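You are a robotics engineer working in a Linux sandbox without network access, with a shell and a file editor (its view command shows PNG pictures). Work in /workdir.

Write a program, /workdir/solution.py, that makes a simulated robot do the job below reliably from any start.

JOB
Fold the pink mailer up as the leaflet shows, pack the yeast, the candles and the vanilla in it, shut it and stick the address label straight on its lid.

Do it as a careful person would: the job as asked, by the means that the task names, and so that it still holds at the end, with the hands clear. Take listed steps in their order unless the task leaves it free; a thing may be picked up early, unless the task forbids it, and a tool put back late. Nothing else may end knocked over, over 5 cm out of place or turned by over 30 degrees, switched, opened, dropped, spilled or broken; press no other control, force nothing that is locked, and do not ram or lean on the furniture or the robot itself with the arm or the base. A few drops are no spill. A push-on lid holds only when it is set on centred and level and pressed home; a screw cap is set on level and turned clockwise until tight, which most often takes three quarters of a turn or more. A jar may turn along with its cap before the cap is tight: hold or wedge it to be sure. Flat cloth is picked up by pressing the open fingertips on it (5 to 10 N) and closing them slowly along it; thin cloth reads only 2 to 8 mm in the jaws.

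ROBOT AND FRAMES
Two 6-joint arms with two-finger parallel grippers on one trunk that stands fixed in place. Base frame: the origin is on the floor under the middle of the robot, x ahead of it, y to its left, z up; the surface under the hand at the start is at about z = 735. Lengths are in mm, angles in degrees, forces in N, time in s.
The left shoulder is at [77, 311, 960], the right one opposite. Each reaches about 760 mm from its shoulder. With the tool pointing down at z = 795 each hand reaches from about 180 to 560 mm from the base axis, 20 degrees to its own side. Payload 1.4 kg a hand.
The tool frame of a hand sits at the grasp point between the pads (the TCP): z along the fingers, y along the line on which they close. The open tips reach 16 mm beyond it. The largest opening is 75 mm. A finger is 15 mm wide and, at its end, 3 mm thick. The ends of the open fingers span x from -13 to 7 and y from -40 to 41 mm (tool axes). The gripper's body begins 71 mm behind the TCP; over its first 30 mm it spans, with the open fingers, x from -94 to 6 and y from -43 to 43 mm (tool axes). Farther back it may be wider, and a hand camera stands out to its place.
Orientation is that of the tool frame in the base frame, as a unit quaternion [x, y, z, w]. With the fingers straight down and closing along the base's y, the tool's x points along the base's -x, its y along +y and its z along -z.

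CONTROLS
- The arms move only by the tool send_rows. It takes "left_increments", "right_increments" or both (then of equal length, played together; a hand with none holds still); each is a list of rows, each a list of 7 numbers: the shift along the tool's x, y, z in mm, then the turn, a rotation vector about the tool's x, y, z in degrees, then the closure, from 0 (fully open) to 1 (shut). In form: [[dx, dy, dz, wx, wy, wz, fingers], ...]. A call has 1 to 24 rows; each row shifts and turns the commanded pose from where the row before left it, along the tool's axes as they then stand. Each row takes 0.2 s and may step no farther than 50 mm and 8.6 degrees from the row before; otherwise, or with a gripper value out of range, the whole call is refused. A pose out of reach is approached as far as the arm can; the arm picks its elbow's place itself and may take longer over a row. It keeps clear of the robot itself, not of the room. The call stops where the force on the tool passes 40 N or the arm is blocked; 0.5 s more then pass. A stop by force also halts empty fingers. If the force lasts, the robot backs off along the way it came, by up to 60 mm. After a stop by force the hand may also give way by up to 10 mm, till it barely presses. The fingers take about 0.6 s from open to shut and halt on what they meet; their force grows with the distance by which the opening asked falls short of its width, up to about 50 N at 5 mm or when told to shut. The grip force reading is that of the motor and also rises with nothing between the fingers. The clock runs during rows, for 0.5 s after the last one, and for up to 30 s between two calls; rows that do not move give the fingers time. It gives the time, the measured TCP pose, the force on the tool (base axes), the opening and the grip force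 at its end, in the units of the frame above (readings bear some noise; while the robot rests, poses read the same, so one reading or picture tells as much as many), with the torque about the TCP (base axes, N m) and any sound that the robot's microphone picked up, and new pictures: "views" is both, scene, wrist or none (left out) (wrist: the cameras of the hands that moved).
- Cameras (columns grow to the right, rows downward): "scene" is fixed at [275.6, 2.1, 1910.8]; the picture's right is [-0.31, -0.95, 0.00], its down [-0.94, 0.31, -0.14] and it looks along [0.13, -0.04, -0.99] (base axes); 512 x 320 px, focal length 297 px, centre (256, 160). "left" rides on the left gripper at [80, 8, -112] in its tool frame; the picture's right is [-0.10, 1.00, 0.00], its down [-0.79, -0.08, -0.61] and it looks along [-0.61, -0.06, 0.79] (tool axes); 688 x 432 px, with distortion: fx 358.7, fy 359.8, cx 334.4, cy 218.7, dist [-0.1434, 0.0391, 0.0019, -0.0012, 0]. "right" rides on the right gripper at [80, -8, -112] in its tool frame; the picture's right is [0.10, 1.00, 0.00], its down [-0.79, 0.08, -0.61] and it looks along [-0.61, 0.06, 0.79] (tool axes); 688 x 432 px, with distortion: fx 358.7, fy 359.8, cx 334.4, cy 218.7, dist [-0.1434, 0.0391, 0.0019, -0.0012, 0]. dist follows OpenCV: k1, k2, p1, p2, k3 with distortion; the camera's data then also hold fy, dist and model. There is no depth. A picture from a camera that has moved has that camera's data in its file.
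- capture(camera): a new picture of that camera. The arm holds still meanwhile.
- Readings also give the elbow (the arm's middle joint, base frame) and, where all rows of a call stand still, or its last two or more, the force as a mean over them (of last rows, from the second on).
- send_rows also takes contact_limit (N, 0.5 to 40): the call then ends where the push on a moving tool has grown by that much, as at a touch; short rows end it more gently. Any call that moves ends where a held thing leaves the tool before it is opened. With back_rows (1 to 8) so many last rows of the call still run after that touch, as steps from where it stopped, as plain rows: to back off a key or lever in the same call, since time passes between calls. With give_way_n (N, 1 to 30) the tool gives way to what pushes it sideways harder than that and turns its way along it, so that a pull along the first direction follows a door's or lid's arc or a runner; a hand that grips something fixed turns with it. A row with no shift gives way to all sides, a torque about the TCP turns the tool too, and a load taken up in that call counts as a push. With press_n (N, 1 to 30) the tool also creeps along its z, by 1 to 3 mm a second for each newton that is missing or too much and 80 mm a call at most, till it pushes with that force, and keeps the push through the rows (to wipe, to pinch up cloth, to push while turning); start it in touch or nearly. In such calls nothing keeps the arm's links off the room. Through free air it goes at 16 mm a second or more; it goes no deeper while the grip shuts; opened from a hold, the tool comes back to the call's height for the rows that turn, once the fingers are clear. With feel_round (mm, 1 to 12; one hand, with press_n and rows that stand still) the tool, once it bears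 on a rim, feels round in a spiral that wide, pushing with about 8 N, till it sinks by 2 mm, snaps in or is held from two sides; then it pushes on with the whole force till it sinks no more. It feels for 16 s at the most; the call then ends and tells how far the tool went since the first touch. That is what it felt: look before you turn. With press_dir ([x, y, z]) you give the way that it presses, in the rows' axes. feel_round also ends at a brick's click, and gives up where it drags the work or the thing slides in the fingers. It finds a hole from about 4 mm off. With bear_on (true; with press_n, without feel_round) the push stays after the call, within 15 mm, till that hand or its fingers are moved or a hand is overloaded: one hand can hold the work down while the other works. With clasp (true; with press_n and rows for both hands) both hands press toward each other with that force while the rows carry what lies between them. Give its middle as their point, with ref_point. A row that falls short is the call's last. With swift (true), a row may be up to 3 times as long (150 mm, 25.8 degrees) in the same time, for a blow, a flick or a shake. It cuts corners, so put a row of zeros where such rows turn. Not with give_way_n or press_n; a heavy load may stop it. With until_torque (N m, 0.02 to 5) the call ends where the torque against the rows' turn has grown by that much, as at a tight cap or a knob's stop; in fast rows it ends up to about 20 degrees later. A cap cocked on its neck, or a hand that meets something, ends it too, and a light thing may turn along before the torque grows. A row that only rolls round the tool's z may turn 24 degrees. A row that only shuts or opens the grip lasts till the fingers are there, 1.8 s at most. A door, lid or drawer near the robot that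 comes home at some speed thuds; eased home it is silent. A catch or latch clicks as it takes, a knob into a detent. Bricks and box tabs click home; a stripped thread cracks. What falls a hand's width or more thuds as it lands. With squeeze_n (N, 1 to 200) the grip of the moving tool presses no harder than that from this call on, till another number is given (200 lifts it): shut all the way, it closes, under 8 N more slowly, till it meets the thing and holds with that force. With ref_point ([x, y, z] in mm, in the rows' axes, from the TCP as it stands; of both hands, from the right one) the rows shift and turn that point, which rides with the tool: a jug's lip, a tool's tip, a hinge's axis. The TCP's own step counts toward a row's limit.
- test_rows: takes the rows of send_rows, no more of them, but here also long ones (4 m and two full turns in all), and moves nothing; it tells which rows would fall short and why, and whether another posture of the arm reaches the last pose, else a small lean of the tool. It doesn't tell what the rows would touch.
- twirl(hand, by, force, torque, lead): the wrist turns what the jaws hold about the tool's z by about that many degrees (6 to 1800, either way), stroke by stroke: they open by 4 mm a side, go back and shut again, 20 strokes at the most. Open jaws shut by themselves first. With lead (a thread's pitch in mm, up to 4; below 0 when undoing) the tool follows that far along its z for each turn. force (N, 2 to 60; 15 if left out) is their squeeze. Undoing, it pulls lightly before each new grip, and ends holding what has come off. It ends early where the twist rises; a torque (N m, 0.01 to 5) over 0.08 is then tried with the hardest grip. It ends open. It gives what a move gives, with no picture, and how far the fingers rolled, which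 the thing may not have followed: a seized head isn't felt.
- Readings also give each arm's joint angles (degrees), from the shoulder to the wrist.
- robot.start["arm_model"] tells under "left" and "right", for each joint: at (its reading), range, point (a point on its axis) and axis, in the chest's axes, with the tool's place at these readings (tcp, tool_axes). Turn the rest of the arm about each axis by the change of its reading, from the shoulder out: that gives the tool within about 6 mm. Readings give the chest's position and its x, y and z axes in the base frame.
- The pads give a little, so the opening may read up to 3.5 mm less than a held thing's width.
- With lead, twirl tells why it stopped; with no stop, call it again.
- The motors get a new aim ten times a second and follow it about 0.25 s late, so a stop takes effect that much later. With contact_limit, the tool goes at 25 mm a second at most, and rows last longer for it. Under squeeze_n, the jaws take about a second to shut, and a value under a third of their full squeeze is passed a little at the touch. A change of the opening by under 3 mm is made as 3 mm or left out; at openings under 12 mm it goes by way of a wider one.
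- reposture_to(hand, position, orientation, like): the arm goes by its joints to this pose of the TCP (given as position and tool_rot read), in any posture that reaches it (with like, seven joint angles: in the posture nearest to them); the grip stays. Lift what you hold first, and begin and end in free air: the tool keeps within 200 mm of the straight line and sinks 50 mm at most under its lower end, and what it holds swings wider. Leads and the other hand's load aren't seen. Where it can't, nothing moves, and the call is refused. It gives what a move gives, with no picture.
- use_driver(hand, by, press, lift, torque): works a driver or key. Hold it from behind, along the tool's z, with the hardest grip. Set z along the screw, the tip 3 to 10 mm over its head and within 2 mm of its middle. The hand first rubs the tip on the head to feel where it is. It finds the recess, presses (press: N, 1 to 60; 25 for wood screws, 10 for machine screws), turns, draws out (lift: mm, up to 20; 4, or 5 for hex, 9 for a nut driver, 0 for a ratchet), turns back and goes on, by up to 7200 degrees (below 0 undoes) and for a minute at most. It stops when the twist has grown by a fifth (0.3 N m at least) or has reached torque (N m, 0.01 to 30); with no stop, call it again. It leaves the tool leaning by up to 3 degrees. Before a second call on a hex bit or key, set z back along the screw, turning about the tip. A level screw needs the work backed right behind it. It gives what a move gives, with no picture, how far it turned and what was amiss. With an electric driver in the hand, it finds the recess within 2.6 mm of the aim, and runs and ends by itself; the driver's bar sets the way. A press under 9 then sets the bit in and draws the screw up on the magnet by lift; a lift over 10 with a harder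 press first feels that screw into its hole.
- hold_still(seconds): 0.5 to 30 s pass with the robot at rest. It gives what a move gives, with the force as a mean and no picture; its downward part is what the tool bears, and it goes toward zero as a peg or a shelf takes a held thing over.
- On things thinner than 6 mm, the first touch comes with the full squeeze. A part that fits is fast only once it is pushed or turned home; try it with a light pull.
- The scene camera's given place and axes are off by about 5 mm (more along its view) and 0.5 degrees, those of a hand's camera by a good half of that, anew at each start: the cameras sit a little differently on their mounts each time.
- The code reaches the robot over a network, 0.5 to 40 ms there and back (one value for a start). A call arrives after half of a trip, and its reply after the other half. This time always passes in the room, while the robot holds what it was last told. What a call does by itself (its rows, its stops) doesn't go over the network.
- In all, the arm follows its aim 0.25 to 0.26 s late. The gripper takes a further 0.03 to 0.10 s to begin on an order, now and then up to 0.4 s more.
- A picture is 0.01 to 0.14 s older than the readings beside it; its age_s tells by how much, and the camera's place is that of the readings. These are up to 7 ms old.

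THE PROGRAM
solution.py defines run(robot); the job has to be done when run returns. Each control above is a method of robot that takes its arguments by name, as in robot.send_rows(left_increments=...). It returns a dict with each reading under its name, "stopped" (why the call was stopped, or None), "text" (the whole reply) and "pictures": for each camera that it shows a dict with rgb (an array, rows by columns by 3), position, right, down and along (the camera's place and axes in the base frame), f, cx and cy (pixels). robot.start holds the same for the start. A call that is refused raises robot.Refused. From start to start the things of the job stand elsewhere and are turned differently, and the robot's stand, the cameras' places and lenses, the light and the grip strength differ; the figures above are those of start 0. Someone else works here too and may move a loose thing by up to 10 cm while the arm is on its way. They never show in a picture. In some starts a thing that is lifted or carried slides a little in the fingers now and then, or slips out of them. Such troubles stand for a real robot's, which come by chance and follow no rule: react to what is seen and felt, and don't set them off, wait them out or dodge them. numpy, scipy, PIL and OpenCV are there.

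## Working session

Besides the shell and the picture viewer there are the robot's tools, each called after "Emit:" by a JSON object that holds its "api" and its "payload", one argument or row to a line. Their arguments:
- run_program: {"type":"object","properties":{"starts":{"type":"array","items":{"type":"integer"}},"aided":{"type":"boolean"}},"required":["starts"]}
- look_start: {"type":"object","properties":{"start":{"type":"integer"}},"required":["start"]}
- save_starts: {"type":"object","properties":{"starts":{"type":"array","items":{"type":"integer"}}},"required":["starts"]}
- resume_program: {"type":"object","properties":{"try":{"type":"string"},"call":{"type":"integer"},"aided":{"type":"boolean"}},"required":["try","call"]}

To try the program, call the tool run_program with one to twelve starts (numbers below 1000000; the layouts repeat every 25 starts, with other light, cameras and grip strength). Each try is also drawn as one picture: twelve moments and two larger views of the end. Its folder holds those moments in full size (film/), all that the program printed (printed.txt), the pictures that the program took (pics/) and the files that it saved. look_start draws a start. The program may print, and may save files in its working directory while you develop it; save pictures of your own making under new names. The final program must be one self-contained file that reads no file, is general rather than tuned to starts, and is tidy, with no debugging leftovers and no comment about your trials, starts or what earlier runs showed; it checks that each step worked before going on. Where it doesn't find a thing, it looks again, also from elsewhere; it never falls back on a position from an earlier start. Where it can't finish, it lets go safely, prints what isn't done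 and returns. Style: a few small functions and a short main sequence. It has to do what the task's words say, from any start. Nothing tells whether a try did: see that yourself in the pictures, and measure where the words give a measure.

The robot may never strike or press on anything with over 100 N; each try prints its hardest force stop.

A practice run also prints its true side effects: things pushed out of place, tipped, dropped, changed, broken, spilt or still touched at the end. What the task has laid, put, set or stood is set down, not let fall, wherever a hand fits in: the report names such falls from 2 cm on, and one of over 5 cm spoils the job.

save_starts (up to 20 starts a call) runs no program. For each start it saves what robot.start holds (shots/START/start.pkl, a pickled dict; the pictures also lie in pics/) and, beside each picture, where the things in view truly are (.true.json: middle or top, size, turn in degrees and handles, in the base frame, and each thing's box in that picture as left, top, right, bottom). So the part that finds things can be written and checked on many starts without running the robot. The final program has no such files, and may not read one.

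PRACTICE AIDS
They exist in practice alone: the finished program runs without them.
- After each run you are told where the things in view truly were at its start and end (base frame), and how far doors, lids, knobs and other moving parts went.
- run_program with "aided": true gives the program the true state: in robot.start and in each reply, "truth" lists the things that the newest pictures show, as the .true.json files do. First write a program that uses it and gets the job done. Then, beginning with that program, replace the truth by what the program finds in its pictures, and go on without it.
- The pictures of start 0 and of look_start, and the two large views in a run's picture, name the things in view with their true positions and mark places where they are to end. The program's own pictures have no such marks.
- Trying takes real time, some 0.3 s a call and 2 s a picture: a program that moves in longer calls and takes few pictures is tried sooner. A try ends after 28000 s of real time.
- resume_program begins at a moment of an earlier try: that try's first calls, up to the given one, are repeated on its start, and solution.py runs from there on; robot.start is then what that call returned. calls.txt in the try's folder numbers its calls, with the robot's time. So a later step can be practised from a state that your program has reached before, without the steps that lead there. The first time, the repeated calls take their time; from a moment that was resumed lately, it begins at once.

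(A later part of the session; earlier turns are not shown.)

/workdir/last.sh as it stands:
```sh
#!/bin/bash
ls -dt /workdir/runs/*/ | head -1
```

Emit:
{"api": "run_program", "payload": {
  "starts": [100,101,103,106,108,109,111,112,114,115,118,119]
}}

```text
start 100: the program ran to its end; ended at 1495 s after 976 calls; force stops 1, the hardest at 43 N; side effects: mo label is still touched; picture: runs/096_start100/film.png
truly, at the start (base frame, mm): pink mailer middle [450.0, -136.0, 736.0], turned -52.0 degrees; yeast middle [465.0, 204.0, 745.0], turned 171.0 degrees; pink mailer inside top [454.0, -133.0, 738.0], turned -52.0 degrees; candles middle [534.0, 195.0, 744.0], turned -178.0 degrees; vanilla middle [336.0, 235.0, 744.0], turned 178.0 degrees; address label middle [385.0, -446.0, 810.0], turned -125.0 degrees; pink mailer left front ear middle [300.0, -97.0, 736.0], turned to -0.0 degrees (shut 90.0, open 0.0); pink mailer front wall middle [375.0, -195.0, 736.0], turned to 0.0 degrees (shut 90.0, open 0.0); pink mailer left outer wall middle [369.0, -31.0, 736.0], turned to 0.0 degrees (shut 90.0, open 0.0); pink mailer left wall top middle [345.0, -1.0, 736.0], turned to 0.0 degrees (shut 90.0, open 0.0); pink mailer left inner wall middle [322.0, 28.0, 736.0], turned to 0.0 degrees (shut 90.0, open 0.0); pink mailer right front ear middle [451.0, -291.0, 736.0], turned to -0.0 degrees (shut 90.0, open 0.0); pink mailer left back ear middle [450.0, 19.0, 736.0], turned to 0.0 degrees (shut 90.0, open 0.0); pink mailer back wall middle [526.0, -77.0, 736.0], turned to -0.0 degrees (shut 90.0, open 0.0); pink mailer right outer wall middle [532.0, -241.0, 736.0], turned to 0.0 degrees (shut 90.0, open 0.0); pink mailer right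 wall top middle [555.0, -270.0, 736.0], turned to 0.0 degrees (shut 90.0, open 0.0)
truly, at the end (base frame, mm): pink mailer middle [466.0, -21.0, 736.0], turned -65.0 degrees; address label middle [202.0, -535.0, 943.0], turned 1.0 degrees; label feeder middle [418.0, -470.0, 772.0], turned -125.0 degrees
truly, parts that move: pink mailer left front ear turns from 90 (shut) to 0 (open) degrees: -0 at the start, -27.1 to 154.5 on the way, 89.5 at the end; pink mailer front wall turns from 90 (shut) to 0 (open) degrees: 0 at the start, 0 to 146.2 on the way, 89.3 at the end; pink mailer left outer wall turns from 90 (shut) to 0 (open) degrees: 0 at the start, 0 to 90.5 on the way, 89.6 at the end; pink mailer left wall top turns from 90 (shut) to 0 (open) degrees: 0 at the start, 0 to 92.2 on the way, 89.6 at the end; pink mailer left inner wall turns from 90 (shut) to 0 (open) degrees: 0 at the start, 0 to 137.6 on the way, 89.8 at the end; pink mailer right front ear turns from 90 (shut) to 0 (open) degrees: -0 at the start, -27.1 to 154.5 on the way, 89.5 at the end; pink mailer left back ear turns from 90 (shut) to 0 (open) degrees: 0 at the start, -1.7 to 154.1 on the way, 89.6 at the end; pink mailer back wall turns from 90 (shut) to 0 (open) degrees: -0 at the start, -0 to 110.5 on the way, 91.1 at the end
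A move failed (the back wall slipped out of the fingers); going on.
A move failed (stopped in row 1 (right hand): the force on the tool passed its limit at 43 N (the readings are from after the stop); the commanded pose is now the measured one); going on.
Stopped: nothing white is to be seen. Not done: stick on the label.

start 101: the program crashed; ended at 1268 s after 836 calls; force stops 0; side effects: none; picture: runs/096_start101/film.png
truly, at the start (base frame, mm): pink mailer middle [391.0, -69.0, 736.0], turned -83.0 degrees; yeast middle [578.0, 170.0, 745.0], turned 99.0 degrees; pink mailer inside top [395.0, -68.0, 738.0], turned -83.0 degrees; candles middle [449.0, 262.0, 744.0], turned 11.0 degrees; vanilla middle [396.0, 413.0, 744.0], turned -90.0 degrees; address label middle [490.0, -453.0, 810.0], turned -80.0 degrees; pink mailer left inner wall middle [367.0, 138.0, 736.0], turned to 0.0 degrees (shut 90.0, open 0.0); pink mailer left wall top middle [372.0, 101.0, 736.0], turned to 0.0 degrees (shut 90.0, open 0.0); pink mailer left front ear middle [283.0, 42.0, 736.0], turned to -0.0 degrees (shut 90.0, open 0.0); pink mailer left outer wall middle [376.0, 63.0, 736.0], turned to 0.0 degrees (shut 90.0, open 0.0); pink mailer right inner wall middle [415.0, -276.0, 736.0], turned to 0.0 degrees (shut 90.0, open 0.0); label feeder middle [530.0, -446.0, 772.0], turned -80.0 degrees; pink mailer right front ear middle [311.0, -202.0, 736.0], turned to -0.0 degrees (shut 90.0, open 0.0); pink mailer right wall top middle [411.0, -239.0, 736.0], turned to 0.0 degrees (shut 90.0, open 0.0); pink mailer left back ear middle [471.0, 64.0, 736.0], turned to 0.0 degrees (shut 90.0, open 0.0); pink mailer right outer wall middle [407.0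, -201.0, 736.0], turned to 0.0 degrees (shut 90.0, open 0.0)
truly, at the end (base frame, mm): address label middle [490.0, -453.0, 810.0], turned -80.0 degrees; pink mailer left wall top middle [430.0, 60.0, 806.0], turned to 89.0 degrees (shut 90.0, open 0.0); pink mailer right wall top middle [412.0, -130.0, 805.0], turned to 91.7 degrees (shut 90.0, open 0.0); pink mailer left outer wall middle [431.0, 63.0, 771.0], turned to 89.6 degrees (shut 90.0, open 0.0); pink mailer left lid wing middle [431.0, 52.0, 777.0], turned to 89.4 degrees (shut 90.0, open 0.0); pink mailer left inner wall middle [430.0, 56.0, 772.0], turned to 90.4 degrees (shut 90.0, open 0.0); pink mailer right outer wall middle [411.0, -133.0, 771.0], turned to 89.6 degrees (shut 90.0, open 0.0); pink mailer right lid wing middle [413.0, -122.0, 777.0], turned to 89.2 degrees (shut 90.0, open 0.0); pink mailer right inner wall middle [412.0, -126.0, 771.0], turned to 87.7 degrees (shut 90.0, open 0.0); pink mailer lid middle [422.0, -35.0, 803.0], turned to 91.3 degrees (shut 90.0, open 0.0); pink mailer front wall middle [360.0, -29.0, 771.0], turned to 89.5 degrees (shut 90.0, open 0.0); label feeder middle [530.0, -446.0, 772.0], turned -80.0 degrees; pink mailer back wall middle [482.0, -41.0, 771.0], turned to 90.9 degrees (shut 90.0, open 0.0)
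truly, parts that move: pink mailer left inner wall turns from 90 (shut) to 0 (open) degrees: 0 at the start, 0 to 137.3 on the way, 90.4 at the end; pink mailer left wall top turns from 90 (shut) to 0 (open) degrees: 0 at the start, 0 to 92.1 on the way, 89 at the end; pink mailer left front ear turns from 90 (shut) to 0 (open) degrees: -0 at the start, -25.3 to 153.7 on the way, 89.5 at the end; pink mailer left outer wall turns from 90 (shut) to 0 (open) degrees: 0 at the start, 0 to 90.5 on the way, 89.6 at the end; pink mailer right inner wall turns from 90 (shut) to 0 (open) degrees: 0 at the start, 0 to 135.3 on the way, 87.7 at the end; pink mailer right front ear turns from 90 (shut) to 0 (open) degrees: -0 at the start, -25.3 to 155.4 on the way, 89.5 at the end; pink mailer right wall top turns from 90 (shut) to 0 (open) degrees: 0 at the start, 0 to 92.6 on the way, 91.7 at the end; pink mailer left back ear turns from 90 (shut) to 0 (open) degrees: 0 at the start, -1.7 to 153.1 on the way, 89.6 at the end
A move failed (the lid did not follow the fingers); going on.
A move failed (the right hand came down on something); going on.
Traceback (most recent call last):
  File "solution.py", line 1786, in run
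    step(bot, table)
    ~~~~^^^^^^^^^^^^
  File "solution.py", line 1696, in step
    look(bot, box, [] if sure else [panel, *also])
    ~~~~^^^^^^^^^^^^^^^^^^^^^^^^^^^^^^^^^^^^^^^^^^
  File "solution.py", line 848, in look
    if locate(box, [see(bot), *filter(None, views)], loose):
       ~~~~~~^^^^^^^^^^^^^^^^^^^^^^^^^^^^^^^^^^^^^^^^^^^^^^
  File "solution.py", line 832, in locate
    box.scan(views, name, expected[3 + FOLDS.index(name)])
    ~~~~~~~~^^^^^^^^^^^^^^^^^^^^^^^^^^^^^^^^^^^^^^^^^^^^^^
  File "solution.py", line 646, in scan
    self[name] = angles[np.argmin(costs)]
                        ~~~~~~~~~^^^^^^^
ValueError: attempt to get argmin of an empty sequence

start 103: the program ran to its end; ended at 1674 s after 1072 calls; force stops 0; side effects: none; picture: runs/096_start103/film.png
truly, at the start (base frame, mm): pink mailer middle [382.0, 5.0, 736.0], turned -113.0 degrees; yeast middle [298.0, 354.0, 745.0], turned 163.0 degrees; pink mailer inside top [386.0, 4.0, 738.0], turned -113.0 degrees; candles middle [481.0, 305.0, 744.0], turned -7.0 degrees; vanilla middle [388.0, 366.0, 744.0], turned 167.0 degrees; address label middle [472.0, -430.0, 810.0], turned -69.0 degrees; pink mailer right outer wall middle [329.0, -117.0, 736.0], turned to -0.0 degrees (shut 90.0, open 0.0); pink mailer right wall top middle [314.0, -152.0, 737.0], turned to 0.0 degrees (shut 90.0, open 0.0); pink mailer right front ear middle [247.0, -70.0, 737.0], turned to -0.0 degrees (shut 90.0, open 0.0); pink mailer right inner wall middle [299.0, -186.0, 737.0], turned to 0.0 degrees (shut 90.0, open 0.0); pink mailer right back ear middle [420.0, -145.0, 736.0], turned to 0.0 degrees (shut 90.0, open 0.0); pink mailer front wall middle [294.0, 43.0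, 736.0], turned to 0.0 degrees (shut 90.0, open 0.0); pink mailer back wall middle [470.0, -33.0, 736.0], turned to 0.0 degrees (shut 90.0, open 0.0); pink mailer left inner wall middle [465.0, 196.0, 736.0], turned to 0.0 degrees (shut 90.0, open 0.0); pink mailer left front ear middle [344.0, 155.0, 736.0], turned to -0.0 degrees (shut 90.0, open 0.0); pink mailer left wall top middle [450.0, 162.0, 736.0], turned to 0.0 degrees (shut 90.0, open 0.0)
truly, at the end (base frame, mm): address label middle [482.0, -6.0, 805.0], turned -69.0 degrees; label feeder middle [510.0, -416.0, 772.0], turned -69.0 degrees
truly, parts that move: pink mailer right outer wall turns from 90 (shut) to 0 (open) degrees: -0 at the start, -0 to 90.5 on the way, 89.6 at the end; pink mailer right wall top turns from 90 (shut) to 0 (open) degrees: 0 at the start, -0.1 to 92.2 on the way, 91.3 at the end; pink mailer right front ear turns from 90 (shut) to 0 (open) degrees: -0 at the start, -27.8 to 154.8 on the way, 89.5 at the end; pink mailer right inner wall turns from 90 (shut) to 0 (open) degrees: 0 at the start, -0.1 to 134.5 on the way, 88.1 at the end; pink mailer right back ear turns from 90 (shut) to 0 (open) degrees: 0 at the start, -2 to 152.6 on the way, 89.6 at the end; pink mailer front wall turns from 90 (shut) to 0 (open) degrees: 0 at the start, 0 to 146.5 on the way, 89.3 at the end; pink mailer back wall turns from 90 (shut) to 0 (open) degrees: 0 at the start, 0 to 110.6 on the way, 91.1 at the end; pink mailer left inner wall turns from 90 (shut) to 0 (open) degrees: 0 at the start, 0 to 137.7 on the way, 89.7 at the end
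A move failed (the back wall slipped out of the fingers); going on.
The mailer is folded, packed, shut and labelled.

start 106: the program ran to its end; ended at 1465 s after 945 calls; force stops 0; side effects: none; picture: runs/096_start106/film.png
truly, at the start (base frame, mm): pink mailer middle [383.0, -192.0, 736.0], turned -83.0 degrees; yeast middle [295.0, 108.0, 745.0], turned 147.0 degrees; pink mailer inside top [387.0, -192.0, 738.0], turned -83.0 degrees; candles middle [421.0, 176.0, 744.0], turned -90.0 degrees; vanilla middle [507.0, 62.0, 744.0], turned -38.0 degrees; address label middle [539.0, -505.0, 810.0], turned -95.0 degrees; pink mailer front wall middle [288.0, -204.0, 736.0], turned to 0.0 degrees (shut 90.0, open 0.0); pink mailer right front ear middle [305.0, -326.0, 736.0], turned to -0.0 degrees (shut 90.0, open 0.0); pink mailer right outer wall middle [400.0, -324.0, 736.0], turned to 0.0 degrees (shut 90.0, open 0.0); pink mailer right wall top middle [405.0, -362.0, 736.0], turned to 0.0 degrees (shut 90.0, open 0.0); pink mailer left front ear middle [274.0, -83.0, 736.0], turned to -0.0 degrees (shut 90.0, open 0.0); pink mailer back wall middle [478.0, -180.0, 736.0], turned to -0.0 degrees (shut 90.0, open 0.0); pink mailer right inner wall middle [409.0, -399.0, 736.0], turned to 0.0 degrees (shut 90.0, open 0.0); pink mailer right back ear middle [492.0, -302.0, 736.0], turned to 0.0 degrees (shut 90.0, open 0.0); pink mailer left outer wall middle [366.0, -60.0, 736.0], turned to 0.0 degrees (shut 90.0, open 0.0); pink mailer left wall top middle [362.0, -23.0, 736.0], turned to 0.0 degrees (shut 90.0, open 0.0)
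truly, at the end (base frame, mm): pink mailer middle [465.0, -31.0, 736.0], turned -65.0 degrees; address label middle [475.0, -50.0, 805.0], turned -66.0 degrees; label feeder middle [579.0, -508.0, 772.0], turned -95.0 degrees
truly, parts that move: pink mailer front wall turns from 90 (shut) to 0 (open) degrees: 0 at the start, 0 to 147.3 on the way, 89.3 at the end; pink mailer right front ear turns from 90 (shut) to 0 (open) degrees: -0 at the start, -28.6 to 154.7 on the way, 89.5 at the end; pink mailer right outer wall turns from 90 (shut) to 0 (open) degrees: 0 at the start, -0.9 to 90.5 on the way, 89.6 at the end; pink mailer right wall top turns from 90 (shut) to 0 (open) degrees: 0 at the start, 0 to 93.3 on the way, 92.1 at the end; pink mailer left front ear turns from 90 (shut) to 0 (open) degrees: -0 at the start, -28.6 to 154.5 on the way, 89.5 at the end; pink mailer back wall turns from 90 (shut) to 0 (open) degrees: -0 at the start, -0 to 111.5 on the way, 91.1 at the end; pink mailer right inner wall turns from 90 (shut) to 0 (open) degrees: 0 at the start, 0 to 138.2 on the way, 87.3 at the end; pink mailer right back ear turns from 90 (shut) to 0 (open) degrees: 0 at the start, -1.4 to 152.8 on the way, 89.6 at the end
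The mailer is folded, packed, shut and labelled.

start 108: the program ran to its end; ended at 1561 s after 1007 calls; force stops 1, the hardest at 42 N; side effects: none; picture: runs/096_start108/film.png
truly, at the start (base frame, mm): pink mailer middle [411.0, -176.0, 736.0], turned -78.0 degrees; yeast middle [304.0, 128.0, 745.0], turned -82.0 degrees; pink mailer inside top [415.0, -175.0, 738.0], turned -78.0 degrees; candles middle [416.0, 163.0, 744.0], turned 112.0 degrees; vanilla middle [461.0, 253.0, 744.0], turned -14.0 degrees; address label middle [552.0, -428.0, 810.0], turned -102.0 degrees; pink mailer front wall middle [317.0, -196.0, 736.0], turned to 0.0 degrees (shut 90.0, open 0.0); pink mailer left inner wall middle [367.0, 28.0, 736.0], turned to 0.0 degrees (shut 90.0, open 0.0); pink mailer right front ear middle [344.0, -315.0, 736.0], turned to -0.0 degrees (shut 90.0, open 0.0); pink mailer left wall top middle [375.0, -8.0, 736.0], turned to 0.0 degrees (shut 90.0, open 0.0); pink mailer right outer wall middle [438.0, -306.0, 736.0], turned to 0.0 degrees (shut 90.0, open 0.0); pink mailer left front ear middle [292.0, -76.0, 736.0], turned to -0.0 degrees (shut 90.0, open 0.0); pink mailer left outer wall middle [383.0, -46.0, 736.0], turned to 0.0 degrees (shut 90.0, open 0.0); pink mailer right wall top middle [446.0, -343.0, 736.0], turned to 0.0 degrees (shut 90.0, open 0.0); pink mailer back wall middle [505.0, -155.0, 736.0], turned to -0.0 degrees (shut 90.0, open 0.0); pink mailer left back ear middle [478.0, -36.0, 736.0], turned to 0.0 degrees (shut 90.0, open 0.0)
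truly, at the end (base frame, mm): pink mailer middle [462.0, -4.0, 736.0], turned -67.0 degrees; address label middle [473.0, -26.0, 805.0], turned -67.0 degrees
truly, parts that move: pink mailer front wall turns from 90 (shut) to 0 (open) degrees: 0 at the start, 0 to 147.8 on the way, 89.3 at the end; pink mailer left inner wall turns from 90 (shut) to 0 (open) degrees: 0 at the start, -0.1 to 138 on the way, 90.2 at the end; pink mailer right front ear turns from 90 (shut) to 0 (open) degrees: -0 at the start, -31.1 to 154.4 on the way, 89.5 at the end; pink mailer left wall top turns from 90 (shut) to 0 (open) degrees: 0 at the start, 0 to 91.8 on the way, 89.2 at the end; pink mailer right outer wall turns from 90 (shut) to 0 (open) degrees: 0 at the start, -0.8 to 90.5 on the way, 89.6 at the end; pink mailer left front ear turns from 90 (shut) to 0 (open) degrees: -0 at the start, -31.1 to 154.8 on the way, 89.5 at the end; pink mailer left outer wall turns from 90 (shut) to 0 (open) degrees: 0 at the start, 0 to 90.5 on the way, 89.6 at the end; pink mailer right wall top turns from 90 (shut) to 0 (open) degrees: 0 at the start, -0.2 to 92.5 on the way, 90.8 at the end
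A move failed (the back wall slipped out of the fingers); going on.
A move failed (stopped in row 3 (right hand): the force on the tool passed its limit at 42 N (the readings are from after the stop); the commanded pose is now the measured one); going on.
The mailer is folded, packed, shut and labelled.

start 109: the program ran to its end; ended at 1496 s after 937 calls; force stops 0; side effects: none; picture: runs/096_start109/film.png
truly, at the start (base frame, mm): pink mailer middle [382.0, -182.0, 736.0], turned -76.0 degrees; yeast middle [300.0, 159.0, 745.0], turned -30.0 degrees; pink mailer inside top [386.0, -181.0, 738.0], turned -76.0 degrees; candles middle [451.0, 85.0, 744.0], turned -122.0 degrees; vanilla middle [473.0, 313.0, 744.0], turned -58.0 degrees; address label middle [469.0, -546.0, 810.0], turned -69.0 degrees; pink mailer front wall middle [290.0, -206.0, 736.0], turned to 0.0 degrees (shut 90.0, open 0.0); pink mailer left inner wall middle [331.0, 20.0, 736.0], turned to 0.0 degrees (shut 90.0, open 0.0); pink mailer right front ear middle [321.0, -324.0, 736.0], turned to -0.0 degrees (shut 90.0, open 0.0); pink mailer left wall top middle [340.0, -17.0, 736.0], turned to 0.0 degrees (shut 90.0, open 0.0); pink mailer right outer wall middle [415.0, -311.0, 736.0], turned to 0.0 degrees (shut 90.0, open 0.0); pink mailer left outer wall middle [350.0, -53.0, 736.0], turned to 0.0 degrees (shut 90.0, open 0.0); pink mailer left front ear middle [261.0, -87.0, 736.0], turned to -0.0 degrees (shut 90.0, open 0.0); pink mailer back wall middle [476.0, -159.0, 736.0], turned to -0.0 degrees (shut 90.0, open 0.0); pink mailer right wall top middle [424.0, -348.0, 736.0], turned to 0.0 degrees (shut 90.0, open 0.0); pink mailer left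 back ear middle [444.0, -40.0, 736.0], turned to 0.0 degrees (shut 90.0, open 0.0)
truly, at the end (base frame, mm): pink mailer middle [472.0, -35.0, 736.0], turned -64.0 degrees; address label middle [484.0, -55.0, 805.0], turned -65.0 degrees; label feeder middle [507.0, -532.0, 772.0], turned -69.0 degrees
truly, parts that move: pink mailer front wall turns from 90 (shut) to 0 (open) degrees: 0 at the start, 0 to 144.3 on the way, 89.3 at the end; pink mailer left inner wall turns from 90 (shut) to 0 (open) degrees: 0 at the start, 0 to 139.2 on the way, 90.1 at the end; pink mailer right front ear turns from 90 (shut) to 0 (open) degrees: -0 at the start, -21.6 to 154.7 on the way, 89.5 at the end; pink mailer left wall top turns from 90 (shut) to 0 (open) degrees: 0 at the start, -0.7 to 91.7 on the way, 89.3 at the end; pink mailer right outer wall turns from 90 (shut) to 0 (open) degrees: 0 at the start, -1.2 to 90.5 on the way, 89.6 at the end; pink mailer left outer wall turns from 90 (shut) to 0 (open) degrees: 0 at the start, 0 to 90.5 on the way, 89.6 at the end; pink mailer left front ear turns from 90 (shut) to 0 (open) degrees: -0 at the start, -21.6 to 154.7 on the way, 89.5 at the end; pink mailer back wall turns from 90 (shut) to 0 (open) degrees: -0 at the start, -0 to 112 on the way, 91.1 at the end
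The mailer is folded, packed, shut and labelled.

start 111: the program ran to its end; ended at 1458 s after 939 calls; force stops 0; side effects: none; picture: runs/096_start111/film.png
truly, at the start (base frame, mm): pink mailer middle [397.0, -89.0, 736.0], turned -116.0 degrees; yeast middle [420.0, 229.0, 745.0], turned 170.0 degrees; pink mailer inside top [401.0, -91.0, 738.0], turned -116.0 degrees; candles middle [587.0, 216.0, 744.0], turned 68.0 degrees; vanilla middle [386.0, 410.0, 744.0], turned -99.0 degrees; address label middle [536.0, -382.0, 810.0], turned -97.0 degrees; pink mailer right front ear middle [258.0, -157.0, 736.0], turned to -0.0 degrees (shut 90.0, open 0.0); pink mailer front wall middle [311.0, -47.0, 736.0], turned to 0.0 degrees (shut 90.0, open 0.0); pink mailer right outer wall middle [338.0, -208.0, 736.0], turned to 0.0 degrees (shut 90.0, open 0.0); pink mailer right wall top middle [322.0, -242.0, 736.0], turned to 0.0 degrees (shut 90.0, open 0.0); pink mailer right inner wall middle [305.0, -276.0, 736.0], turned to 0.0 degrees (shut 90.0, open 0.0); pink mailer right back ear middle [428.0, -241.0, 736.0], turned to 0.0 degrees (shut 90.0, open 0.0); pink mailer back wall middle [483.0, -131.0, 736.0], turned to -0.0 degrees (shut 90.0, open 0.0); pink mailer left front ear middle [366.0, 63.0, 736.0], turned to -0.0 degrees (shut 90.0, open 0.0); pink mailer left outer wall middle [456.0, 30.0, 736.0], turned to 0.0 degrees (shut 90.0, open 0.0); pink mailer left wall top middle [472.0, 64.0, 736.0], turned to 0.0 degrees (shut 90.0, open 0.0)
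truly, at the end (base frame, mm): address label middle [470.0, 2.0, 805.0], turned -65.0 degrees; label feeder middle [576.0, -387.0, 772.0], turned -97.0 degrees
truly, parts that move: pink mailer right front ear turns from 90 (shut) to 0 (open) degrees: -0 at the start, -28 to 154.4 on the way, 89.5 at the end; pink mailer front wall turns from 90 (shut) to 0 (open) degrees: 0 at the start, 0 to 147.2 on the way, 89.3 at the end; pink mailer right outer wall turns from 90 (shut) to 0 (open) degrees: 0 at the start, -0.2 to 90.5 on the way, 89.6 at the end; pink mailer right wall top turns from 90 (shut) to 0 (open) degrees: 0 at the start, -0.2 to 92.7 on the way, 91.4 at the end; pink mailer right inner wall turns from 90 (shut) to 0 (open) degrees: 0 at the start, 0 to 139.1 on the way, 88 at the end; pink mailer right back ear turns from 90 (shut) to 0 (open) degrees: 0 at the start, -1.5 to 155.5 on the way, 89.6 at the end; pink mailer back wall turns from 90 (shut) to 0 (open) degrees: -0 at the start, -0 to 111 on the way, 91.1 at the end; pink mailer left front ear turns from 90 (shut) to 0 (open) degrees: -0 at the start, -28 to 154.6 on the way, 89.5 at the end
The mailer is folded, packed, shut and labelled.

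start 112: the program ran to its end; ended at 10 s after 9 calls; force stops 0; side effects: none; picture: runs/096_start112/film.png
truly, at the start (base frame, mm): pink mailer middle [447.0, -50.0, 736.0], turned 119.0 degrees; yeast middle [507.0, 299.0, 745.0], turned -166.0 degrees; pink mailer inside top [444.0, -52.0, 738.0], turned 119.0 degrees; candles middle [430.0, 240.0, 744.0], turned -8.0 degrees; vanilla middle [379.0, 360.0, 744.0], turned 115.0 degrees; address label middle [318.0, -480.0, 810.0], turned -104.0 degrees; pink mailer lid middle [280.0, -142.0, 736.0], turned to 0.0 degrees (shut 90.0, open 0.0); pink mailer right inner wall middle [347.0, 132.0, 736.0], turned to 0.0 degrees (shut 90.0, open 0.0); pink mailer back wall middle [363.0, -97.0, 736.0], turned to -0.0 degrees (shut 90.0, open 0.0); pink mailer right wall top middle [365.0, 100.0, 736.0], turned to 0.0 degrees (shut 90.0, open 0.0); pink mailer left lid wing middle [334.0, -241.0, 736.0], turned to 0.0 degrees (shut 90.0, open 0.0); pink mailer right outer wall middle [383.0, 66.0, 736.0], turned to 0.0 degrees (shut 90.0, open 0.0); pink mailer right lid wing middle [225.0, -43.0, 736.0], turned to 0.0 degrees (shut 90.0, open 0.0); pink mailer tuck flap middle [201.0, -186.0, 736.0], turned to -0.0 degrees (shut 90.0, open 0.0); pink mailer right back ear middle [305.0, 12.0, 736.0], turned to 0.0 degrees (shut 90.0, open 0.0); pink mailer left back ear middle [423.0, -203.0, 736.0], turned to 0.0 degrees (shut 90.0, open 0.0)
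truly, at the end (base frame, mm): pink mailer middle [447.0, -50.0, 736.0], turned 119.0 degrees; yeast middle [507.0, 299.0, 745.0], turned -166.0 degrees; pink mailer inside top [444.0, -52.0, 738.0], turned 119.0 degrees; candles middle [430.0, 240.0, 744.0], turned -8.0 degrees; vanilla middle [379.0, 360.0, 744.0], turned 115.0 degrees; address label middle [318.0, -480.0, 810.0], turned -104.0 degrees; label feeder middle [357.0, -490.0, 772.0], turned -104.0 degrees; pink mailer left lid wing middle [334.0, -241.0, 736.0], turned to 0.0 degrees (shut 90.0, open 0.0); pink mailer tuck flap middle [201.0, -186.0, 736.0], turned to -0.0 degrees (shut 90.0, open 0.0); pink mailer lid middle [280.0, -142.0, 736.0], turned to 0.0 degrees (shut 90.0, open 0.0); pink mailer left back ear middle [423.0, -203.0, 736.0], turned to 0.0 degrees (shut 90.0, open 0.0)
truly, parts that move: pink mailer lid turns from 90 (shut) to 0 (open) degrees: 0 at the start, 0 to 0 on the way, 0 at the end; pink mailer right inner wall turns from 90 (shut) to 0 (open) degrees: 0 at the start, 0 to 0 on the way, 0 at the end; pink mailer back wall turns from 90 (shut) to 0 (open) degrees: -0 at the start, -0 to -0 on the way, -0 at the end; pink mailer right wall top turns from 90 (shut) to 0 (open) degrees: 0 at the start, 0 to 0 on the way, 0 at the end; pink mailer left lid wing turns from 90 (shut) to 0 (open) degrees: 0 at the start, 0 to 0 on the way, 0 at the end; pink mailer right outer wall turns from 90 (shut) to 0 (open) degrees: 0 at the start, 0 to 0 on the way, 0 at the end; pink mailer right lid wing turns from 90 (shut) to 0 (open) degrees: 0 at the start, 0 to 0 on the way, 0 at the end; pink mailer tuck flap turns from 90 (shut) to 0 (open) degrees: -0 at the start, -0 to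 -0 on the way, -0 at the end
Stopped: the mailer is not to be seen as it should be. Not done: find the things, move the cartons aside, lay the blank straight, crease the left wall, crease the right wall, lift the lid, push the blank on, crease the front wall, raise the front wall, raise the back wall, turn in the left back ear, turn in the right back ear, turn in the left front ear, turn in the right front ear, lock the left wall, lock the right wall, pack the cartons, bend the flap, fold the left wing, fold the right wing, shut the lid, turn the box, stick on the label.

start 114: the program ran to its end; ended at 1470 s after 946 calls; force stops 0; side effects: none; picture: runs/096_start114/film.png
truly, at the start (base frame, mm): pink mailer middle [420.0, -182.0, 736.0], turned -102.0 degrees; yeast middle [336.0, 168.0, 745.0], turned -173.0 degrees; pink mailer inside top [424.0, -183.0, 738.0], turned -102.0 degrees; candles middle [621.0, 150.0, 744.0], turned -17.0 degrees; vanilla middle [368.0, 313.0, 744.0], turned -98.0 degrees; address label middle [408.0, -504.0, 810.0], turned -72.0 degrees; pink mailer front wall middle [326.0, -163.0, 736.0], turned to 0.0 degrees (shut 90.0, open 0.0); pink mailer right front ear middle [302.0, -283.0, 736.0], turned to -0.0 degrees (shut 90.0, open 0.0); pink mailer left front ear middle [352.0, -43.0, 736.0], turned to -0.0 degrees (shut 90.0, open 0.0); pink mailer left inner wall middle [462.0, 21.0, 736.0], turned to 0.0 degrees (shut 90.0, open 0.0); pink mailer right outer wall middle [393.0, -313.0, 736.0], turned to 0.0 degrees (shut 90.0, open 0.0); pink mailer left wall top middle [454.0, -15.0, 736.0], turned to 0.0 degrees (shut 90.0, open 0.0); pink mailer right wall top middle [385.0, -350.0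, 736.0], turned to 0.0 degrees (shut 90.0, open 0.0); pink mailer left outer wall middle [447.0, -52.0, 736.0], turned to 0.0 degrees (shut 90.0, open 0.0); pink mailer right inner wall middle [377.0, -386.0, 736.0], turned to 0.0 degrees (shut 90.0, open 0.0); pink mailer back wall middle [514.0, -202.0, 736.0], turned to -0.0 degrees (shut 90.0, open 0.0)
truly, at the end (base frame, mm): pink mailer middle [470.0, -36.0, 736.0], turned -66.0 degrees; address label middle [477.0, -55.0, 805.0], turned -66.0 degrees; label feeder middle [446.0, -492.0, 772.0], turned -72.0 degrees
truly, parts that move: pink mailer front wall turns from 90 (shut) to 0 (open) degrees: 0 at the start, 0 to 145.9 on the way, 89.3 at the end; pink mailer right front ear turns from 90 (shut) to 0 (open) degrees: -0 at the start, -26.3 to 154.7 on the way, 89.5 at the end; pink mailer left front ear turns from 90 (shut) to 0 (open) degrees: -0 at the start, -26.3 to 155.5 on the way, 89.5 at the end; pink mailer left inner wall turns from 90 (shut) to 0 (open) degrees: 0 at the start, -0.1 to 137.3 on the way, 89.6 at the end; pink mailer right outer wall turns from 90 (shut) to 0 (open) degrees: 0 at the start, -0.9 to 90.5 on the way, 89.6 at the end; pink mailer left wall top turns from 90 (shut) to 0 (open) degrees: 0 at the start, 0 to 92.2 on the way, 89.8 at the end; pink mailer right wall top turns from 90 (shut) to 0 (open) degrees: 0 at the start, -0.3 to 92.7 on the way, 91.7 at the end; pink mailer left outer wall turns from 90 (shut) to 0 (open) degrees: 0 at the start, 0 to 90.5 on the way, 89.6 at the end
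The mailer is folded, packed, shut and labelled.

start 115: the program ran to its end; ended at 1457 s after 950 calls; force stops 0; side effects: none; picture: runs/096_start115/film.png
truly, at the start (base frame, mm): pink mailer middle [435.0, -192.0, 736.0], turned -109.0 degrees; yeast middle [372.0, 35.0, 745.0], turned 122.0 degrees; pink mailer inside top [439.0, -193.0, 738.0], turned -109.0 degrees; candles middle [534.0, 110.0, 744.0], turned -85.0 degrees; vanilla middle [481.0, 240.0, 744.0], turned 100.0 degrees; address label middle [518.0, -521.0, 810.0], turned -88.0 degrees; pink mailer right front ear middle [305.0, -276.0, 736.0], turned to -0.0 degrees (shut 90.0, open 0.0); pink mailer front wall middle [345.0, -160.0, 736.0], turned to 0.0 degrees (shut 90.0, open 0.0); pink mailer right outer wall middle [391.0, -318.0, 736.0], turned to 0.0 degrees (shut 90.0, open 0.0); pink mailer right wall top middle [378.0, -353.0, 736.0], turned to 0.0 degrees (shut 90.0, open 0.0); pink mailer right inner wall middle [366.0, -388.0, 736.0], turned to 0.0 degrees (shut 90.0, open 0.0); pink mailer right back ear middle [484.0, -339.0, 736.0], turned to 0.0 degrees (shut 90.0, open 0.0); pink mailer left front ear middle [387.0, -45.0, 736.0], turned to -0.0 degrees (shut 90.0, open 0.0); pink mailer back wall middle [526.0, -224.0, 736.0], turned to -0.0 degrees (shut 90.0, open 0.0); pink mailer left outer wall middle [479.0, -67.0, 736.0], turned to 0.0 degrees (shut 90.0, open 0.0); pink mailer left wall top middle [492.0, -31.0, 736.0], turned to 0.0 degrees (shut 90.0, open 0.0)
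truly, at the end (base frame, mm): pink mailer middle [442.0, -36.0, 736.0], turned -66.0 degrees; address label middle [455.0, -55.0, 805.0], turned -67.0 degrees; label feeder middle [559.0, -519.0, 772.0], turned -88.0 degrees
truly, parts that move: pink mailer right front ear turns from 90 (shut) to 0 (open) degrees: -0 at the start, -31.2 to 155.3 on the way, 89.5 at the end; pink mailer front wall turns from 90 (shut) to 0 (open) degrees: 0 at the start, 0 to 147.9 on the way, 89.3 at the end; pink mailer right outer wall turns from 90 (shut) to 0 (open) degrees: 0 at the start, -1.1 to 90.5 on the way, 89.6 at the end; pink mailer right wall top turns from 90 (shut) to 0 (open) degrees: 0 at the start, -0.1 to 92.7 on the way, 91.7 at the end; pink mailer right inner wall turns from 90 (shut) to 0 (open) degrees: 0 at the start, -0.1 to 138 on the way, 87.7 at the end; pink mailer right back ear turns from 90 (shut) to 0 (open) degrees: 0 at the start, -1.4 to 156.7 on the way, 89.6 at the end; pink mailer left front ear turns from 90 (shut) to 0 (open) degrees: -0 at the start, -31.2 to 154.6 on the way, 89.5 at the end; pink mailer back wall turns from 90 (shut) to 0 (open) degrees: -0 at the start, -0 to 111.2 on the way, 91.1 at the end
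The mailer is folded, packed, shut and labelled.

start 118: the program ran to its end; ended at 1487 s after 951 calls; force stops 0; side effects: none; picture: runs/096_start118/film.png
truly, at the start (base frame, mm): pink mailer middle [317.0, -53.0, 736.0], turned -97.0 degrees; yeast middle [418.0, 411.0, 745.0], turned -24.0 degrees; pink mailer inside top [321.0, -54.0, 738.0], turned -97.0 degrees; candles middle [462.0, 224.0, 744.0], turned 106.0 degrees; vanilla middle [319.0, 394.0, 744.0], turned -59.0 degrees; address label middle [466.0, -380.0, 810.0], turned -80.0 degrees; pink mailer front wall middle [222.0, -42.0, 736.0], turned to 0.0 degrees (shut 90.0, open 0.0); pink mailer left inner wall middle [341.0, 154.0, 736.0], turned to 0.0 degrees (shut 90.0, open 0.0); pink mailer right front ear middle [209.0, -164.0, 736.0], turned to -0.0 degrees (shut 90.0, open 0.0); pink mailer right outer wall middle [301.0, -185.0, 736.0], turned to 0.0 degrees (shut 90.0, open 0.0); pink mailer left wall top middle [337.0, 117.0, 736.0], turned to 0.0 degrees (shut 90.0, open 0.0); pink mailer right wall top middle [297.0, -223.0, 736.0], turned to 0.0 degrees (shut 90.0, open 0.0); pink mailer back wall middle [412.0, -64.0, 736.0], turned to -0.0 degrees (shut 90.0, open 0.0); pink mailer right back ear middle [397.0, -186.0, 736.0], turned to 0.0 degrees (shut 90.0, open 0.0); pink mailer left outer wall middle [332.0, 79.0, 736.0], turned to 0.0 degrees (shut 90.0, open 0.0); pink mailer right inner wall middle [293.0, -260.0, 736.0], turned to 0.0 degrees (shut 90.0, open 0.0)
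truly, at the end (base frame, mm): address label middle [477.0, 3.0, 805.0], turned -69.0 degrees; label feeder middle [506.0, -373.0, 772.0], turned -80.0 degrees
truly, parts that move: pink mailer front wall turns from 90 (shut) to 0 (open) degrees: 0 at the start, 0 to 144.2 on the way, 89.3 at the end; pink mailer left inner wall turns from 90 (shut) to 0 (open) degrees: 0 at the start, 0 to 137.2 on the way, 89.4 at the end; pink mailer right front ear turns from 90 (shut) to 0 (open) degrees: -0 at the start, -21.2 to 154.9 on the way, 89.5 at the end; pink mailer right outer wall turns from 90 (shut) to 0 (open) degrees: 0 at the start, -0.1 to 90.5 on the way, 89.6 at the end; pink mailer left wall top turns from 90 (shut) to 0 (open) degrees: 0 at the start, -0.5 to 92.4 on the way, 90.1 at the end; pink mailer right wall top turns from 90 (shut) to 0 (open) degrees: 0 at the start, -0.4 to 92.5 on the way, 91.5 at the end; pink mailer back wall turns from 90 (shut) to 0 (open) degrees: -0 at the start, -0 to 110.9 on the way, 91.1 at the end; pink mailer right back ear turns from 90 (shut) to 0 (open) degrees: 0 at the start, -1.7 to 155.1 on the way, 89.6 at the end
The mailer is folded, packed, shut and labelled.

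start 119: the program ran to its end; ended at 1492 s after 958 calls; force stops 0; side effects: none; picture: runs/096_start119/film.png
truly, at the start (base frame, mm): pink mailer middle [394.0, -218.0, 736.0], turned -94.0 degrees; yeast middle [445.0, 95.0, 745.0], turned 78.0 degrees; pink mailer inside top [398.0, -218.0, 738.0], turned -94.0 degrees; candles middle [570.0, 93.0, 744.0], turned 107.0 degrees; vanilla middle [394.0, 261.0, 744.0], turned -10.0 degrees; address label middle [608.0, -491.0, 810.0], turned -68.0 degrees; pink mailer right outer wall middle [385.0, -351.0, 736.0], turned to 0.0 degrees (shut 90.0, open 0.0); pink mailer right front ear middle [292.0, -334.0, 736.0], turned to -0.0 degrees (shut 90.0, open 0.0); pink mailer right wall top middle [383.0, -389.0, 736.0], turned to 0.0 degrees (shut 90.0, open 0.0); pink mailer front wall middle [298.0, -212.0, 736.0], turned to 0.0 degrees (shut 90.0, open 0.0); pink mailer right inner wall middle [381.0, -426.0, 736.0], turned to 0.0 degrees (shut 90.0, open 0.0); pink mailer right back ear middle [481.0, -346.0, 736.0], turned to 0.0 degrees (shut 90.0, open 0.0); pink mailer back wall middle [490.0, -224.0, 736.0], turned to -0.0 degrees (shut 90.0, open 0.0); pink mailer left front ear middle [307.0, -90.0, 736.0], turned to -0.0 degrees (shut 90.0, open 0.0); pink mailer left outer wall middle [402.0, -85.0, 736.0], turned to 0.0 degrees (shut 90.0, open 0.0); pink mailer right lid wing middle [577.0, -343.0, 736.0], turned to 0.0 degrees (shut 90.0, open 0.0)
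truly, at the end (base frame, mm): pink mailer middle [464.0, -31.0, 736.0], turned -64.0 degrees; address label middle [477.0, -50.0, 805.0], turned -64.0 degrees
truly, parts that move: pink mailer right outer wall turns from 90 (shut) to 0 (open) degrees: 0 at the start, -1.8 to 90.5 on the way, 89.6 at the end; pink mailer right front ear turns from 90 (shut) to 0 (open) degrees: -0 at the start, -19.2 to 154.4 on the way, 89.5 at the end; pink mailer right wall top turns from 90 (shut) to 0 (open) degrees: 0 at the start, 0 to 92.9 on the way, 91.8 at the end; pink mailer front wall turns from 90 (shut) to 0 (open) degrees: 0 at the start, 0 to 143.4 on the way, 89.3 at the end; pink mailer right inner wall turns from 90 (shut) to 0 (open) degrees: 0 at the start, 0 to 137 on the way, 87.7 at the end; pink mailer right back ear turns from 90 (shut) to 0 (open) degrees: 0 at the start, -1.4 to 154.7 on the way, 89.6 at the end; pink mailer back wall turns from 90 (shut) to 0 (open) degrees: -0 at the start, -0 to 110.6 on the way, 91.1 at the end; pink mailer left front ear turns from 90 (shut) to 0 (open) degrees: -0 at the start, -19.2 to 153.7 on the way, 89.5 at the end
The mailer is folded, packed, shut and labelled.
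```

```bash
cd /workdir; ls runs/096_start112/pics; cat pics.sh; cat dev/ve.py | head -60; ls runs/096_start101/pics | tail -40 | tr '\n' ' '; ls runs/096_start100/pics | tail -30 | tr '\n' ' '
```

```text
000_left.json
000_left.png
000_right.json
000_right.png
000_scene.json
000_scene.png
004_scene.json
004_scene.png
007_scene.json
007_scene.png
008_scene.json
008_scene.png
#!/bin/sh
# pics.sh NAME.. : pictures of the newest run (or RUN=dir) whose names start so -> tmp/a.png
python3 - "${RUN:-$(./last.sh)}" "$@" <<'P'
import glob,cv2,numpy as np,sys
f=[g for n in sys.argv[2:] for g in sorted(glob.glob(sys.argv[1]+'/pics/'+n+'*.png'))]; print([x.split('/')[-1] for x in f])
I=[cv2.resize(cv2.imread(x),(688,432)) for x in f]
if len(I)%2: I.append(I[0]*0)
cv2.imwrite('tmp/a.png',np.vstack([np.hstack(I[i:i+2]) for i in range(0,len(I),2)]))
P
"""vision errors per step from logs: python3 dev/ve.py 080 081"""
import sys,glob,re,numpy as np,collections
np.set_printoptions(precision=1,suppress=True,linewidth=220)
S=collections.defaultdict(list)
for b in sys.argv[1:]:
  for r in glob.glob('/workdir/runs/%s_*'%b):
    for sec in open(r+'/log.txt').read().split('== ')[1:]:
        name=sec.split('  resume')[0]
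        for m in re.finditer(r'look\d+ \[.*?\] off \[(.*?)\](.*)',sec):
            S[name].append((np.array(m[1].split(),float),{k:(int(t),int(e or 0)) for k,t,e in re.findall(r'(\w+)=(-?\d+)(?:\(([-+]\d+)\))?',m[2])}))
for n,L in S.items():
    O=np.array([l[0] for l in L]); keys=dict.fromkeys(k for l in L for k in l[1]); o=[]
    for k in keys:
        e=[l[1].get(k,(0,0))[1] for l in L]; t=[l[1].get(k,(0,0))[0] for l in L]
        if max(map(abs,e))>4: o.append('%s %d..%d(%+d..%+d)'%(k,min(t),max(t),min(e),max(e)))
    print(n,len(L),O.min(0),O.max(0),*o)
706_left.json 706_left.png 725_left.json 725_left.png 744_left.json 744_left.png 747_right.json 747_right.png 748_scene.json 748_scene.png 777_left.json 777_left.png 780_right.json 780_right.png 781_scene.json 781_scene.png 810_left.json 810_left.png 813_right.json 813_right.png 814_scene.json 814_scene.png 843_left.json 843_left.png 847_right.json 847_right.png 848_scene.json 848_scene.png 868_left.json 868_left.png 871_right.json 871_right.png 872_scene.json 872_scene.png 881_left.json 881_left.png 884_right.json 884_right.png 885_scene.json 885_scene.png 900_right.json 900_right.png 901_scene.json 901_scene.png 930_left.json 930_left.png 934_right.json 934_right.png 935_scene.json 935_scene.png 956_left.json 956_left.png 959_right.json 959_right.png 960_scene.json 960_scene.png 963_left.json 963_left.png 966_right.json 966_right.png 967_scene.json 967_scene.png 991_left.json 991_left.png 994_right.json 994_right.png 995_scene.json 995_scene.png 999_right.json 999_right.png 
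```

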